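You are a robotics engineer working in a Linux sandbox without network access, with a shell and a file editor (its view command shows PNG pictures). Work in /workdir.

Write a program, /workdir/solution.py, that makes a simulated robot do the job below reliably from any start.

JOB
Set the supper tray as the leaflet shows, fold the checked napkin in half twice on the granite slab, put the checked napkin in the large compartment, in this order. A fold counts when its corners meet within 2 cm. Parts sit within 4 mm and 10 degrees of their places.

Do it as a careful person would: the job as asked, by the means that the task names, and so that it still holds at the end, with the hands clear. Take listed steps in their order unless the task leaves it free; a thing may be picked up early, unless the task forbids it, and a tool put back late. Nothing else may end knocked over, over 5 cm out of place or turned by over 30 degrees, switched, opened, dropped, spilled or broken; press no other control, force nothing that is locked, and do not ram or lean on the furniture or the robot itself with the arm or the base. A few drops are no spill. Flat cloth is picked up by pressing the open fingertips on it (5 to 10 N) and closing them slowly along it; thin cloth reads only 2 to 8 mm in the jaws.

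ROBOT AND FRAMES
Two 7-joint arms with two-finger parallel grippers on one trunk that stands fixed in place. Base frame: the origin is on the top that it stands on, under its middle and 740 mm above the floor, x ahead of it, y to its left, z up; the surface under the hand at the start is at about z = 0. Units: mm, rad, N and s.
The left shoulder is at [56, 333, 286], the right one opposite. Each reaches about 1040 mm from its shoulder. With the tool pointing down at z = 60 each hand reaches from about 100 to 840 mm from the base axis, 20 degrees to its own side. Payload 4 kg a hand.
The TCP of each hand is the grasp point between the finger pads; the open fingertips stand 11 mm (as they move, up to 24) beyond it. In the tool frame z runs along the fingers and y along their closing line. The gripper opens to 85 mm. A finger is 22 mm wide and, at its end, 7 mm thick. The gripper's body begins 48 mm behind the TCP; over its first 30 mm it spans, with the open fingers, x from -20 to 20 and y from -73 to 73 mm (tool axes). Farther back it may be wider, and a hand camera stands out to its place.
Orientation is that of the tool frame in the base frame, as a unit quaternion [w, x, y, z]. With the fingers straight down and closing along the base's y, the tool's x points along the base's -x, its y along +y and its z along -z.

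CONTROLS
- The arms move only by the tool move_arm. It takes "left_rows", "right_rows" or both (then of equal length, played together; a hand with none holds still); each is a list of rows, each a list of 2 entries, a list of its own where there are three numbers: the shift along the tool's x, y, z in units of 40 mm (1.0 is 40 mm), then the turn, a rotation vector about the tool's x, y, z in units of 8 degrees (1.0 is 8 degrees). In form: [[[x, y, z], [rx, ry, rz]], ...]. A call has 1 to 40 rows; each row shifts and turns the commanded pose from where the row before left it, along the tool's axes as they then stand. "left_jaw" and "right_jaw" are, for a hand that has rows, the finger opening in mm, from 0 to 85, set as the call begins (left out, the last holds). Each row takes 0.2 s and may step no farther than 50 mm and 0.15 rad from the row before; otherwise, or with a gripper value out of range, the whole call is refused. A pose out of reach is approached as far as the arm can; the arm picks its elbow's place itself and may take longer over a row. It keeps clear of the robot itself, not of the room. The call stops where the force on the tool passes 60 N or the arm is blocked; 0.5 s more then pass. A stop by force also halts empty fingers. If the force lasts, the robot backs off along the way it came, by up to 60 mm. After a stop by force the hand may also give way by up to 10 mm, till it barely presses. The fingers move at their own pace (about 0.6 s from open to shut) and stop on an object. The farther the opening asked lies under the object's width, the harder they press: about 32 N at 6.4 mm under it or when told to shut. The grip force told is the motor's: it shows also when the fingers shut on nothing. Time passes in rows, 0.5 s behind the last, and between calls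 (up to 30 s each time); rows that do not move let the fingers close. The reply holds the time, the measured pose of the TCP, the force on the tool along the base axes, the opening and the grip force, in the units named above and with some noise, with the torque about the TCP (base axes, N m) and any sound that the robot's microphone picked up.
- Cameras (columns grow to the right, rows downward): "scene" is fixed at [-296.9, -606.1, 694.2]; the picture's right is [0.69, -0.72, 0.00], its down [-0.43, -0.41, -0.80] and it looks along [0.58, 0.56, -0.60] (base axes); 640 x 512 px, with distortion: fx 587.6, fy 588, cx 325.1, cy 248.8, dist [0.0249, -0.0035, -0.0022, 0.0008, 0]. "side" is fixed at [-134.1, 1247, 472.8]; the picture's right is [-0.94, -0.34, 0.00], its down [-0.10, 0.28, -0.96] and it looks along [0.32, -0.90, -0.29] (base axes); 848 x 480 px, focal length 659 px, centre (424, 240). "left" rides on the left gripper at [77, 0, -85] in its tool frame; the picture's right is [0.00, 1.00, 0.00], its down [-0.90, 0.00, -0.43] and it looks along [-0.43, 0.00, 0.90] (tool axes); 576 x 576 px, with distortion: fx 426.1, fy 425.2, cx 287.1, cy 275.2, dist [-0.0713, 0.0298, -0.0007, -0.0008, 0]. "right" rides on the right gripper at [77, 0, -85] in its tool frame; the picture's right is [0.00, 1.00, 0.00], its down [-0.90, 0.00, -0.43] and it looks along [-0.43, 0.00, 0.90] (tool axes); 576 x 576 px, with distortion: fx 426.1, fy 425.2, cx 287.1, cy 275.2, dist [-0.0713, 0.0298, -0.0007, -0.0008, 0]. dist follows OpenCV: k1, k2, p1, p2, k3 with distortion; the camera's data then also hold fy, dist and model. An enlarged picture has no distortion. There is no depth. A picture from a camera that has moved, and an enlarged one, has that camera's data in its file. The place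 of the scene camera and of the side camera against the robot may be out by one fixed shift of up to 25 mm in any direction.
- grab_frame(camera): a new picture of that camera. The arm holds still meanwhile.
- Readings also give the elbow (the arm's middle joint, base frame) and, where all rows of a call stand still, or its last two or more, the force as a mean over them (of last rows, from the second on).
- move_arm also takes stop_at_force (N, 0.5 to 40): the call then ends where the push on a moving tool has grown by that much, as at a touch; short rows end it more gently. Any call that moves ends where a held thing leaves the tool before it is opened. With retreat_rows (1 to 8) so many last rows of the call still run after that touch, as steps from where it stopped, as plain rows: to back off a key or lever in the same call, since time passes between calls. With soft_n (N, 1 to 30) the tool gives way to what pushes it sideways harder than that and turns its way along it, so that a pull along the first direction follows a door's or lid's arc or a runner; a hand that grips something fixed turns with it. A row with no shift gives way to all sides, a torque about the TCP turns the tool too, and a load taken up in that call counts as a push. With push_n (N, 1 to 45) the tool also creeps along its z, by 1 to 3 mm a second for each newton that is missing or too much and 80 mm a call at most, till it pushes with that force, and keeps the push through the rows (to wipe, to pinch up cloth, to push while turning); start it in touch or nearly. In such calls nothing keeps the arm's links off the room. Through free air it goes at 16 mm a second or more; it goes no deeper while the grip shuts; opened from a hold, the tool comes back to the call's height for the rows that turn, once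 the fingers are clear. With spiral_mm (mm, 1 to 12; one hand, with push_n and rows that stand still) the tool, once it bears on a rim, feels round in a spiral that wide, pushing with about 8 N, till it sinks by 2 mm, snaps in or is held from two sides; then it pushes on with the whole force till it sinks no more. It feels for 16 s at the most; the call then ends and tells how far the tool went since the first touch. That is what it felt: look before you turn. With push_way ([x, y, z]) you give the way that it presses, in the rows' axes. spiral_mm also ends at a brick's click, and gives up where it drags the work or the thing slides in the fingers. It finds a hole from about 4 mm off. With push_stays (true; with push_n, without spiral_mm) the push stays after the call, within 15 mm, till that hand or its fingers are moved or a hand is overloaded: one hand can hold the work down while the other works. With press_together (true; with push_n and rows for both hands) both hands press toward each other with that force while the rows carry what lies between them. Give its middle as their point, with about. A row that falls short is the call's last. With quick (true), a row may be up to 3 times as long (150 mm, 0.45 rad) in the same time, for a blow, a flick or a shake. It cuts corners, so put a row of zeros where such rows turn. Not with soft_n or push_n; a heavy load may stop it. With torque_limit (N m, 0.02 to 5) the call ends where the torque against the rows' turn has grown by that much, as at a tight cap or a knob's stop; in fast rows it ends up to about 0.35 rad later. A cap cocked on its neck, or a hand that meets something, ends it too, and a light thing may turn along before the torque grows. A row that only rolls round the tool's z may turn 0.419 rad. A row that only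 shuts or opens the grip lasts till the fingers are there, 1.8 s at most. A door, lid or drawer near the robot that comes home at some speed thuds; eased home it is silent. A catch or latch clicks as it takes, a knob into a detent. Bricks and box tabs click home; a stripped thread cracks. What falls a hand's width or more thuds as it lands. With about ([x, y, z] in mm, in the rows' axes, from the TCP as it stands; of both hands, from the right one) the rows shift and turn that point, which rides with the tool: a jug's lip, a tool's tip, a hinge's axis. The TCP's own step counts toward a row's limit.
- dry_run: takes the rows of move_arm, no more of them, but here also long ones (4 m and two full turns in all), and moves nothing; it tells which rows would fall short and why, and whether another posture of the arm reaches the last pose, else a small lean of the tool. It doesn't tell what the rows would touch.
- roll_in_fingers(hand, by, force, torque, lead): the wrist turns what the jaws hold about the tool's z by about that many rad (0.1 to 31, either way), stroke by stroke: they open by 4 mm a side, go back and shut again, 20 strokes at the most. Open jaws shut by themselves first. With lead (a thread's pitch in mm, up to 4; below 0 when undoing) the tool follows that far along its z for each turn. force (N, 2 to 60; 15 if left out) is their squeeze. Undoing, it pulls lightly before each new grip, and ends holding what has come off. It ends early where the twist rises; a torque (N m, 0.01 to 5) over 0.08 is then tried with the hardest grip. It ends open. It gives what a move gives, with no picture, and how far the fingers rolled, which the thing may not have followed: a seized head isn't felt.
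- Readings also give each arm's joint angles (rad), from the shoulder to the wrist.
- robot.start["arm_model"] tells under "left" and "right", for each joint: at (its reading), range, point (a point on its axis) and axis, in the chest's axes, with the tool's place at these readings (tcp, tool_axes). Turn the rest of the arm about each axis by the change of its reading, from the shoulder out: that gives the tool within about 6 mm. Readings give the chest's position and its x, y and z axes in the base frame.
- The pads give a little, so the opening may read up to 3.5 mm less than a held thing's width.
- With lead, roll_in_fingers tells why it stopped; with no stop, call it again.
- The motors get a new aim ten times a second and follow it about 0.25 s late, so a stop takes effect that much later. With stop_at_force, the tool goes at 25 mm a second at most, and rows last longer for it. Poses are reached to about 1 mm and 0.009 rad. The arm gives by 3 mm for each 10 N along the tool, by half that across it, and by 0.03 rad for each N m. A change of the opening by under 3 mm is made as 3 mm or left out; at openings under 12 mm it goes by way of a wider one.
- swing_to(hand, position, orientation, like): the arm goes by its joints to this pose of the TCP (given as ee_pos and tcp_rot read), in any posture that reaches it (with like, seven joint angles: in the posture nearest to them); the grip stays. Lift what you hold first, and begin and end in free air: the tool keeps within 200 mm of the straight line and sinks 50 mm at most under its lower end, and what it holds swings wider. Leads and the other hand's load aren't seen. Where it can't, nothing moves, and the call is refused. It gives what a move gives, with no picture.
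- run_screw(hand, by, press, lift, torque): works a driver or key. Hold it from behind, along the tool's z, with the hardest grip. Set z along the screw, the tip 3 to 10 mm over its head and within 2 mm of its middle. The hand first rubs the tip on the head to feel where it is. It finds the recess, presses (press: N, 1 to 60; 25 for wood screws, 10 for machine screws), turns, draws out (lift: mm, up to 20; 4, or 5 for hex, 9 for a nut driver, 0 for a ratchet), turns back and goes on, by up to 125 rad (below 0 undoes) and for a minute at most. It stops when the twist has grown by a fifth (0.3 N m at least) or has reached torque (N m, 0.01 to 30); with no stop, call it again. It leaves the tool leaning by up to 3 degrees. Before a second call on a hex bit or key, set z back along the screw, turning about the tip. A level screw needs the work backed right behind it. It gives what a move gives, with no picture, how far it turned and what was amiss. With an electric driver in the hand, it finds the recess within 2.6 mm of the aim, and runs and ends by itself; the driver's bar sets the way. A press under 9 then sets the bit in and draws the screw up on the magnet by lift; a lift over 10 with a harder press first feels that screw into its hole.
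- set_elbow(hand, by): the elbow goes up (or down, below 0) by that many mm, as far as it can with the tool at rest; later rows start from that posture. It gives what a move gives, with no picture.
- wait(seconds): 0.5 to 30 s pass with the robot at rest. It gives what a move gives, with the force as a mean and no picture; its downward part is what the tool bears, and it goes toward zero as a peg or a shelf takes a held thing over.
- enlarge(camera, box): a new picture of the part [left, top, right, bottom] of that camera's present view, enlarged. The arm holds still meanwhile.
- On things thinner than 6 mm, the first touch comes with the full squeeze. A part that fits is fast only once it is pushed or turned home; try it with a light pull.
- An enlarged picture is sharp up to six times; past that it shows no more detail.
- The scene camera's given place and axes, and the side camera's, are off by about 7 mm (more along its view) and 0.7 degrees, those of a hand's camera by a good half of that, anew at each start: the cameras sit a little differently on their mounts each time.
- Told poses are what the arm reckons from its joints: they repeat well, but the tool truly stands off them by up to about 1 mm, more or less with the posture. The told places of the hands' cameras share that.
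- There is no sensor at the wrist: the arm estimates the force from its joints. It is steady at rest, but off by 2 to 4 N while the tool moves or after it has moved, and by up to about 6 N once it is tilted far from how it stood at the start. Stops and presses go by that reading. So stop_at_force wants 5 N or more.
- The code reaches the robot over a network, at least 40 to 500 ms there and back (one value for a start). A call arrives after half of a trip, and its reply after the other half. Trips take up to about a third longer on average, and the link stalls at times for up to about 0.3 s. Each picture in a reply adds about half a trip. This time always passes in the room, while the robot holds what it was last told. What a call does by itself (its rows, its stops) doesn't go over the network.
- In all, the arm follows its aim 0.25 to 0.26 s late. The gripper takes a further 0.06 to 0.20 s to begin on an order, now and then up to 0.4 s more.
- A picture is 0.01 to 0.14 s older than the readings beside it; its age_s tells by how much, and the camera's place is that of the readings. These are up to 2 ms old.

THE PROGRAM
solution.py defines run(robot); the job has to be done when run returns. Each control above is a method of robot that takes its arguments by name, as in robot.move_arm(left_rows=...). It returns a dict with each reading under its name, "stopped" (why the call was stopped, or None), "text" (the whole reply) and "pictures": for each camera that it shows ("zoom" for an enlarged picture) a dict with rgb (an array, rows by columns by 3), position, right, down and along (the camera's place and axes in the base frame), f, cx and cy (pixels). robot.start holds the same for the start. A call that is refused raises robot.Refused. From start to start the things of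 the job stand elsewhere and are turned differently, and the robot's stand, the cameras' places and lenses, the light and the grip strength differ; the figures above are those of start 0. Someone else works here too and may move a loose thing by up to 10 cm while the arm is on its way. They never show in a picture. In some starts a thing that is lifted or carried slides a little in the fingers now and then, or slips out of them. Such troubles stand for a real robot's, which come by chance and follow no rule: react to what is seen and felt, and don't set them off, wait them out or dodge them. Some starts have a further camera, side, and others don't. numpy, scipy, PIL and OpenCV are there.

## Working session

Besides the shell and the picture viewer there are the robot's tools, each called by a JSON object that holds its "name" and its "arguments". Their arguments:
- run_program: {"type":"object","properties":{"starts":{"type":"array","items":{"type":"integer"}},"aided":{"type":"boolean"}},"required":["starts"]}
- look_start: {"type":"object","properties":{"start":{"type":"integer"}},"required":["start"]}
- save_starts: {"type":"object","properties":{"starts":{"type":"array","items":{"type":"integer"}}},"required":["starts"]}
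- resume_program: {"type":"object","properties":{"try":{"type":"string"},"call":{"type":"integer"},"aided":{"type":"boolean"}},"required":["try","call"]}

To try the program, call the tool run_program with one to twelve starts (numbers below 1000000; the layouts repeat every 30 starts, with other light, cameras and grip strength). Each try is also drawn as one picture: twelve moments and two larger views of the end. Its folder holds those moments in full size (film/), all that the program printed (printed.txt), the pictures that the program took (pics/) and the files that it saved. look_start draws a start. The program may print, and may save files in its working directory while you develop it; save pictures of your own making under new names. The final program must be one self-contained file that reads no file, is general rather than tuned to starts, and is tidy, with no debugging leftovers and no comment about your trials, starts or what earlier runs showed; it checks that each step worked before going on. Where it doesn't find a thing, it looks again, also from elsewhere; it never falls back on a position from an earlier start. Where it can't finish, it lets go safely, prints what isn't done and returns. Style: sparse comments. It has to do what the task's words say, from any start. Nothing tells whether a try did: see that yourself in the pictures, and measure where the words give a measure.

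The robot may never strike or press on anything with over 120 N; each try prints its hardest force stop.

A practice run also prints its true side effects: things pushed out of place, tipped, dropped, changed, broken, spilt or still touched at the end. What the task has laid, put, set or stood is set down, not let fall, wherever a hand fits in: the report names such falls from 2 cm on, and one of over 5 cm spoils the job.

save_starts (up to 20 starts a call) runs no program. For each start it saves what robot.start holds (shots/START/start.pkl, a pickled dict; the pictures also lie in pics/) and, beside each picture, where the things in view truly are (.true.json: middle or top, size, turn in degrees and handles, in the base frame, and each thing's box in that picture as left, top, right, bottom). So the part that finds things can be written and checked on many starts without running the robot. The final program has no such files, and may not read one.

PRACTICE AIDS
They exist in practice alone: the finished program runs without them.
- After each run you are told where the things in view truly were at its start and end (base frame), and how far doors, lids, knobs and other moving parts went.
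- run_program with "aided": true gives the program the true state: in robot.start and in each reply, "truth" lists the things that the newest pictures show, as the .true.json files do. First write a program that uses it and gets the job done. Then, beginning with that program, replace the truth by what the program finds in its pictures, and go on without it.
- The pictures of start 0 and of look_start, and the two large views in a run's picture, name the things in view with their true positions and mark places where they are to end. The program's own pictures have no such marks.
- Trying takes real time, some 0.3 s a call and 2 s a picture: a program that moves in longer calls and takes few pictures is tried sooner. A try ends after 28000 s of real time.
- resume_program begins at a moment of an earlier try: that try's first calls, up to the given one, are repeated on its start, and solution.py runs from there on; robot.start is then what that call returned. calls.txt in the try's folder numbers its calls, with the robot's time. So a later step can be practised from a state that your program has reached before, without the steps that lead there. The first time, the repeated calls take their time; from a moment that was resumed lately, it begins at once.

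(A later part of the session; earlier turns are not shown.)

```bash
cd /workdir && ls dev tmp | head -120 && wc -l dev/[a-h]_*.py && cat dev/g_napkin.py
```

```text
dev:
a_motion.py
b_view.py
c_cloth.py
d_parts.py
e_setting.py
f_table.py
g_napkin.py
h_run.py
kin_test.py
x1.py
x10.py
x11.py
x12.py
x13.py
x14.py
x15.py
x16.py
x17.py
x18.py
x19.py
x2.py
x20.py
x21.py
x22.py
x3.py
x4.py
x5.py
x6.py
x7.py
x8.py
x9.py
xl.py
xlib.py
xm.py
xn.py
xp.py
y0.py
y1.py
y2.py
y3.py
y4.py
y5.py
y6.py
yq.py
z0.py
z1.py

tmp:
an19.py
b_new.py
build.sh
build2.sh
build3.sh
build4.sh
cal.py
cal1.jsonl
cal2.jsonl
cal2.py
cal3.jsonl
cal4.jsonl
cal5.jsonl
cal6.jsonl
cal7.jsonl
cal_an.py
crop.py
fast.py
flips.py
jit.py
log.txt
m1.png
m2.png
m3.png
mc.py
mc2.py
mk.sh
mk2.sh
mk_start0
mk_start3960
mk_start3961
mk_start3962
mk_start3963
mk_start3967
mk_start3973
mk_start3983
mk_start4323
mk_start4413
mk_start4443
mk_start4473
mk_start4503
mk_start4533
mk_start4563
mk_start4593
mk_start4623
mk_start4683
mk_start4713
mk_start4743
mk_start4773
mk_start4803
mk_start4833
mk_start4863
mk_start4893
mk_start4923
mk_start4953
mk_start4983
mk_start5013
mk_start5040
mk_start5070
mk_start5100
mk_start5130
mk_start5160
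mk_start5191
mk_start5223
mk_start5253
mk_start5283
mk_start5311
mk_start5343
mk_start5371
mk_start5400
mk_start5401
  442 dev/a_motion.py
  233 dev/b_view.py
   84 dev/c_cloth.py
  235 dev/d_parts.py
  108 dev/e_setting.py
  242 dev/f_table.py
  238 dev/g_napkin.py
   15 dev/h_run.py
 1597 total


CLOTH = SLAB_TOP + 1.5
LOW = ("table", "clutter")
TUNE = dict(pull=40, a=74, phi=24, short=.96, du=69, dv=-65, h=20, quick=0, step=25, a2=30, top2=70, tilt2=30, back2=52, theta=42, want=10.5, back=15, depth=26, spare=10, h2=55)


def tips_at(point, facing, flip, tilt=0.0):
    """Shut fingertips at a point, closing along `facing`; with a tilt the wrist goes ahead that way."""
    r = turn(way(facing + 90), tilt) @ tool(facing + flip)
    return point - TIP * r[:, 2], r


def move_together(hands, paths, step, **options):
    starts, rows = [hand.pose for hand in hands], [[] for _ in hands]
    for ends in zip(*paths):
        count = max(len(subdivide(a, [b], step, 0.39 if options.get("quick") else 0.13)) for a, b in zip(starts, ends))
        for own_rows, a, b in zip(rows, starts, ends):
            own_rows += rows_through(a, between(a, b, count))
        starts = ends
    for i in range(0, len(rows[0]), 40):
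        stop = hands[0].call("move_arm", **{f"{hand.side}_rows": r[i:i + 40] for hand, r in zip(hands, rows)}, **options)["stopped"]
        if stop:
            return stop
    return None


def stay_together(hands, count, jaw=None, **options):
    for hand in hands:
        options[f"{hand.side}_rows"] = [STILL] * count
        if jaw is not None:
            options[f"{hand.side}_jaw"] = float(jaw)
    hands[0].call("move_arm", **options)


def pinch_up(hands, poses, jaw):
    """Presses the open fingertips on the cloth and shuts them along it."""
    move_together(hands, [[raised(pose, TIP - reach_of_tips(jaw) + 2)] for pose in poses], 20)
    stay_together(hands, 3, push_n=7)
    stay_together(hands, 2, jaw=0, push_n=7)


def let_go(hands, jaw=22):
    stay_together(hands, 1, jaw=jaw)
    move_together(hands, [[(p + 8 * UP - 12 * r[:, 2], r), (p + 70 * UP - 25 * r[:, 2], r)]
                          for p, r in (hand.pose for hand in hands)], 25)


class Napkin:
    """Folds the napkin and lays it in the tray."""

    def __init__(self, table):
        self.table, self.room = table, table.room
        self.outline = self.view = None
        self.rims = []

    def look(self, hand, near, distance, z):
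        self.table.use(hand)
        for turned, farther in ((0, 0), (45, 70), (0, 140)):
            with suppress(Trouble):
                self.view = hand.look_at(at(near, z), distance + farther, self.room.tray[2] + turned + np.arange(0, 360, 90))
                self.outline = see_napkin(self.view, at(near, z))
                if self.outline and self.outline.whole:
                    return self.outline
                near = self.outline.centre if self.outline else near
        raise Trouble("the napkin wasn't seen whole")

    def corner(self, *ways):
        return at(max(self.outline.corners, key=lambda corner: corner @ sum(ways)), 0)

    def edge(self, near, inward):
        return at(self.outline.edge(near, inward), 0)

    def rim(self, inward):
        """The slab's edge from which `inward` leads onto it."""
        point, inward = max(self.rims, key=lambda rim: rim[1] @ inward)
        return see_rim(self.view, point, inward, 12) or (point, inward)

    def survey(self, hand):
        centre = self.look(hand, self.table.slab, 520, CLOTH).centre
        ways = [way(self.room.tray[2] + 90 * k) for k in range(4)]
        self.rims = [see_rim(self.view, centre - 195 * inward, inward, 32) for inward in ways]
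        if None in self.rims:
            raise Trouble("the slab's edges weren't seen")

    def drag(self, hand, point, shift, along):
        """Draws the cloth along with two fingertips that stand in line with `along`."""
        tip, options = reach_of_tips(80), []
        for flip in (90, -90):
            r = tool(heading(along) + flip)
            path = [(at(p, CLOTH + tip + z), r) for p, z in ((point, 45), (point, 3), (point + shift, 0), (point + shift, 45))]
            options.append((abs(hand.polar(path[0])[3] - hand.polar(hand.pose)[3]) / 900, path))
        best = hand.easiest(options, 80, LOW)
        if best is None:
            raise Trouble("the napkin is out of reach")
        hand.travel(best[1], jaw=80)
        hand.move(best[1][1:2], step=25)
        hand.stay(3, push_n=5)
        hand.move([(hand.pose[0] + shift, hand.pose[1])], step=8, settle=1, push_n=5)
        hand.move([raised(hand.pose, 45)], step=25)

    def plan_pair(self, ahead):
        """Each hand takes a corner straight across."""
        plans = []
        left = np.cross(UP, ahead) * np.sign(ahead[0])
        for hand, aside in zip(sorted(self.table.hands, key=lambda hand: hand.side), (left, -left)):
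            start, end = self.corner(aside, -ahead), self.corner(aside, ahead)
            across = unit(self.corner(-aside, -ahead) - start)
            grip = self.edge(start + TUNE['a2'] * across, ahead) + 18 * ahead
            end = end + TUNE['a2'] * unit(self.corner(-aside, ahead) - end) - (TUNE['back2'] + TUNE['pull']) * ahead
            drawn = grip - TUNE['pull'] * ahead
            top, tilt = TUNE['top2'], TUNE['tilt2']
            marks = [(0.06, 0.4 * top, 0.3 * tilt), (0.22, 0.85 * top, 0.7 * tilt), (0.5, top, tilt), (0.78, 0.7 * top, tilt), (0.93, 0.4 * top, tilt), (1, 12, tilt)]
            marks = [(grip, 50, 0), (grip, 0, 0), (grip, 5, 0), (drawn, 5, 0)] + [(drawn + s * (end - drawn), z, t) for s, z, t in marks]
            paths = [[hand.chain.eased(tips_at(at(p, CLOTH + z), heading(ahead), flip, t)) for p, z, t in marks] for flip in (90, -90)]
            if paths[0][1][1][2, 2] > -0.999:
                return None
            best = hand.easiest([(0.2 * (path[0][1][:, 0] @ aside < 0), path) for path in paths], 36, LOW)
            if best is None:
                return None
            plans.append((hand, best[1]))
        return plans

    def plan_single(self, hand, ahead, aside):
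        """One hand peels the cloth off toward the other corner, so that it turns over too, and swings it square."""
        start, target = self.corner(-aside, -ahead), self.corner(-aside, ahead)
        aside = unit(self.corner(aside, -ahead) - start + self.corner(aside, ahead) - target)
        sign = np.sign(np.cross(ahead, aside)[2])
        ahead = sign * np.cross(aside, UP)
        a, phi, h = TUNE['a'], TUNE['phi'], TUNE['h']
        grip = self.edge(start + a * aside, ahead) + 18 * ahead
        end = target + (TUNE['du'] + a - 74) * aside + (TUNE['dv'] + 28 - (grip - start) @ ahead) * ahead - grip
        peel = 2 * TUNE['short'] * ((141.5 - (grip - start) @ ahead) * np.cos(np.radians(phi)) - a * np.sin(np.radians(phi)))
        last = sign * wrap(heading(end) - heading(ahead))
        marks = [(0, 0, 50, 0, 0), (0, 0, 0, 0, 0), (13, 0, 27, 0.6 * phi, 23), (40, phi / 2, 45, 1.4 * phi, 38), (peel, phi, h + 10, 2 * phi, 38)]
        marks += [(peel + s * (norm(end) - peel), phi + s * (last - phi), h if s < 1 else 12, 2 * phi - s * (2 * phi + 15), min(38, 75 - 45 * s)) for s in np.arange(1, 7) / 6]
        paths = [[hand.chain.eased(tips_at(at(grip + far * way(heading(ahead) + sign * bearing), CLOTH + z), heading(ahead) + sign * yaw, flip, tilt))
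                  for far, bearing, z, yaw, tilt in marks] for flip in (90, -90)]
        best = hand.easiest([(0.2 * (path[0][1][:, 0] @ aside > 0), path) for path in paths], 36, LOW)
        return best and [(hand, best[1])]

    def carry_over(self, plans, **options):
        hands, paths = zip(*plans)
        for hand, path in plans:
            hand.travel(path, jaw=36)
        pinch_up(hands, [path[1] for path in paths], 36)
        self.note('shut', hands)
        stop = move_together(hands, [path[2:] for path in paths], **options)
        self.note('held', hands, stop=stop)
        let_go(hands)

    def note(self, *a, **k):
        pass

    def first_fold(self):
        hand = self.table.nearest(self.table.slab)[0]
        self.survey(hand)
        far, out = way(self.room.tray[2]), way(self.room.tray[2] + (90 if hand.side == "left" else -90))
        far = way(self.outline.yaw + 90 * np.round(wrap(heading(far) - self.outline.yaw) / 90))
        plans = self.plan_pair(-far)
        self.ahead, self.onward = (-far, -out) if plans else (out, far)
        if 'ahead' in TUNE: plans, self.ahead = None, -out
        plans = plans or self.plan_single(hand, self.ahead, far if 'ahead' in TUNE else -far)
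        if not plans:
            raise Trouble("the napkin is out of reach")
        self.carry_over(plans, step=TUNE['step'], **(dict(quick=True) if TUNE['quick'] else {}))
        self.look(hand, self.outline.centre + 60 * self.ahead, 470, CLOTH + 2.5)

    def second_fold(self):
        hand = self.table.nearest(self.table.slab)[0]
        rim, inward = self.rim(self.onward)
        aside = np.cross(UP, inward)
        for _ in range(4):
            grip = self.edge((self.corner(-inward, aside) + self.corner(-inward, -aside)) / 2, inward)
            hang = (rim - grip) @ inward
            if abs(hang - TUNE['want']) < 2:
                break
            self.drag(hand, grip + 48 * inward, (hang - TUNE['want']) * inward, aside)
            self.look(hand, grip + 125 * inward, 470, CLOTH + 1.5)
            rim, inward = self.rim(inward)
        start, target = self.corner(-inward, self.ahead), self.corner(inward, self.ahead)
        ahead = unit(target - start)
        foot = grip + hang * inward
        end = foot + ((target - foot) @ ahead - TUNE['back'] - (hang - 10) * 1.5) * ahead
        facing, lean, h = heading(inward), TUNE['theta'], TUNE['h2']
        spin, low = 2 * wrap(heading(ahead) - facing), 7 * np.sin(np.radians(lean)) + 0.5
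        options = []
        for flip in (90, -90):
            r = tips_at(foot, facing, flip, -lean)[1]
            lift = 12 * (np.cos(np.radians(lean)) * inward + np.sin(np.radians(lean)) * UP) - reach_of_tips(24) * r[:, 2]
            path = [(at(foot + far * inward, z) + lift, r) for far, z in ((-hang - 9, 60), (-hang - 9, low), (-3, low), (0, low + 9.5), (4, low + 9.5))]
            tip = path[-1][0] + TIP * r[:, 2]
            path += [hand.chain.eased(tips_at(at(tip + s * (end - tip), CLOTH + 2.5 + z), facing + s * spin, flip, tilt))
                     for s, z, tilt in ((0.1, 0.6 * h, -0.6 * lean), (0.25, h, -0.2 * lean), (0.5, h, 18), (0.75, 0.8 * h, 30), (0.92, 0.5 * h, 30), (1, 12, 30))]
            options.append((0, path))
        best = hand.easiest(options, 24, LOW)
        if best is None:
            raise Trouble("the napkin's end is out of reach")
        path = best[1]
        hand.travel(path, jaw=24)
        self.note('before', [hand], hang=round(hang, 1), rim=rim, inward=inward)
        hand.move(path[1:2], step=15, settle=1)
        hand.move(path[2:5], step=3)
        hand.stay(jaw=0)
        self.note('shut2', [hand])
        stop = hand.move(path[5:], step=25)
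        self.note('held2', [hand], stop=stop)
        let_go([hand])
        self.onward = ahead
        self.look(hand, (grip + end) / 2 + 85 * ahead, 380, CLOTH + 6)

    def put_away(self):
        """Takes the folded napkin by its last fold, lets it hang and trails it into the compartment."""
        box, inward, depth = self.room.on_tray(COMPARTMENT), self.onward, TUNE['depth']
        jaw, length, choices = depth + TUNE['spare'], 160 - depth, []
        grip = self.edge(self.outline.centre, inward) + (depth - jaw / 2) * inward
        for hand in self.table.nearest((box + grip) / 2):
            options = []
            for facing, flip in product(self.room.tray[2] + np.array([90, 0, -90]), (90, -90)):
                end, back = box + (88 - depth) * way(facing), -way(facing)
                path = [tips_at(at(grip + far * inward, z), heading(-inward), flip) for far, z in ((0, 70), (0, 13), (0, 50), (30, 120), (70, length + 50))]
                path += [hand.chain.eased(tips_at(at(end + far * back, z), facing, flip, tilt)) for far, z, tilt in
                         ((length + 90, length + 50, 9), (length + 40, length + 10, 15), (70, 60, 30), (25, 32, 20), (0, 12, 0))]
                options.append((abs(wrap(facing - heading(-inward))) / 400, path, hand, facing))
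            best = hand.easiest(options, jaw, LOW + ("tray",))
            if best:
                break
        else:
            raise Trouble("the compartment is out of reach")
        path = best[1]
        self.table.use(hand)
        hand.travel(path, jaw=jaw)
        pinch_up([hand], path[1:2], jaw)
        self.note('c-shut', [hand], facing=round(best[3]))
        stop = hand.move(path[2:], step=25)
        self.note('c-held', [hand], stop=stop)
        hand.back_off(30, 70)
        self.look(hand, box, 330, TRAY_FLOOR + 7)
```

```bash
cd /workdir && cat dev/z0.py dev/z1.py && cat tmp/build4.sh tmp/res.sh && cat dev/h_run.py
```

```text
def setup2(robot):
    for x in robot.start['truth']: TRUTH[x['name']] = x
    T = Table(robot); T.slab = np.array(TRUTH['granite slab']['top']); tray = T.slab + [-14, 370, 0]; room = T.room
    room.tray = np.array([tray[0], tray[1], -1.0]); room.leaflets = [(at(tray + [193, 46, 0], 0), -1.0), (at(tray + [193, 820, 0], 0), -1.0)]
    for p in T.parts:
        if NAMES[p.name] in TRUTH: T.note(p, tpose(p.name))
    return T
def spread(): return int(round(max(norm((a - b)[:2]) for a, b in combinations(own(), 2))))
ri = lambda x: np.round(x).astype(int).tolist()
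def _note(N, tag, hands, **k):
    if 'checked napkin' not in TRUTH: log('LOC', tag, [h.gap for h in hands], k); return
    C = own(); gaps = [h.gap for h in hands]; k = {a: b for a, b in k.items() if b is not None}
    if not hasattr(N, 'order'):
        v = N.ahead; w = N.onward; o = sorted(range(4), key=lambda i: C[i] @ v); mv = sorted(o[:2], key=lambda i: -C[i] @ w); st = sorted(o[2:], key=lambda i: -C[i] @ w); N.order = mv + st; N.vw = np.array([v, w])
    K1, K2, K3, K4 = C[N.order] @ N.vw.T
    if 'rim' in k:
        rim, n = k.pop('rim'), k.pop('inward'); tr = at(TRUTH['granite slab']['top'], 0) - 193*way(-1 + 90*np.round((heading(n) + 1)/90))
        k.update(rimerr=round((rim - tr) @ n, 1), true=ri((rim - C[N.order][[1, 3]]) @ n))
    if tag == 'c-end': k['off'] = ri((at(TRUTH['checked napkin']['centre'], 0) - N.room.on_tray(COMPARTMENT))[:2]); k['size'] = ri(N.outline.size)
    one = tag in ('shut', 'held', 'one', 'before', 'shut2')
    log('LOC', tag, gaps or '', *(('1-3', ri(K1 - K3), '2-4', ri(K2 - K4)) if one else ('K1', ri(K1 - K3), 'K2', ri(K2 - K3), 'K4', ri(K4 - K3), 'sp', spread())), 'top', int(TRUTH['checked napkin']['top_z']), k or '')
    rec(tag, K=C[N.order], gaps=gaps, **k); N.good = max(norm(K1 - K3), norm(K2 - K4)) < 35
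    if tag in ('shut', 'held', 'shut2', 'held2', 'c-shut') and SHOTS:
        for h in hands: TAG[0] = tag; h.picture()
        TAG[0] = ''
SHOTS = True
Napkin.note = _note
_look = Napkin.look
def _look2(N, hand, near, dist, z):
    N.table.use(hand); TAG[0] = {520: 'flat', 380: 'two', 330: 'end'}.get(dist, 'one' if z > 11.5 else 'dragged'); r = _look(N, hand, near, dist, z); TAG[0] = ''; return r
Napkin.look = _look2
def whole(robot, steps=3):
    T = setup2(robot); N = Napkin(T)
    try:
        N.first_fold(); N.note('one', [])
        if not N.good and not os.environ.get('MOCK') or steps < 2: return
        N.second_fold(); N.note('two', [])
        if spread() > 60 and not os.environ.get('MOCK') or steps < 3: return
        N.put_away(); N.note('c-end', [])
    except Trouble as e: log('LOC trouble', e)
if os.environ.get('DBG'):
    _easiest = Hand.easiest
    def _e(H, options, gap, spare=(), margin=4.0):
        r = _easiest(H, options, gap, spare, margin)
        if r is None and len(options) < 9:
            for o in options: log('LOC dbg', H.side, 'clear', [round(H.room.clearance([p], gap, spare)) for p in o[1]], 'strain', [round(H.chain.plan(o[1][:i + 1], H.joints)[1], 2) for i in range(len(o[1]))], o[1][0][0].round())
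        return r
    Hand.easiest = _e
V = [{}, dict(tilt2=0), dict(a2=20, top2=50, depth=32), dict(a2=45, theta=35), dict(top2=100, theta=35, depth=20), dict(theta=30, tilt2=15, depth=32),
     {}, dict(theta=35, quick=1, step=45), dict(quick=1, step=60, depth=32), dict(ahead=1, quick=1, step=45), dict(ahead=1, quick=1, step=80), dict(ahead=1, quick=1, step=60, h=10)]
def run(robot):
    v = V[(start_no()//30) % 12]; TUNE.update(v); log('LOC variant', v); whole(robot, 1 if 'ahead' in v else 3)
#!/bin/bash
cd /workdir; cat dev/[a-g]_*.py dev/xn.py dev/xp.py dev/z0.py dev/$1.py > solution.py
#!/bin/bash
cd /workdir; for d in runs/$1_*; do echo "${d##*start} $(grep -h '^LOC variant' $d/log.txt | cut -c13-)"; grep -h -E "^LOC (${2:-one|two|shut|c-end|c-shut|strip|unreach|slipped|trouble})" $d/log.txt | cut -c5-200 | sed "s/, /,/g;s/'//g;s/^/   /"; grep -h -A12 Traceback $d/printed.txt; done


def run(robot):
    table = Table(robot)
    steps = [("look over the table", table.get_bearings)]
    steps += [(f"set the {part.name}", partial(table.set_part, part)) for part in table.parts]
    for done, (_, step) in enumerate(steps):
        try:
            step()
        except (Trouble, robot.Refused) as trouble:
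            print(f"Stopped: {trouble}. Not done:", ", ".join(name for name, _ in steps[done:]))
            break
    for hand in table.hands:
        with suppress(Trouble, robot.Refused):
            hand.park()
```

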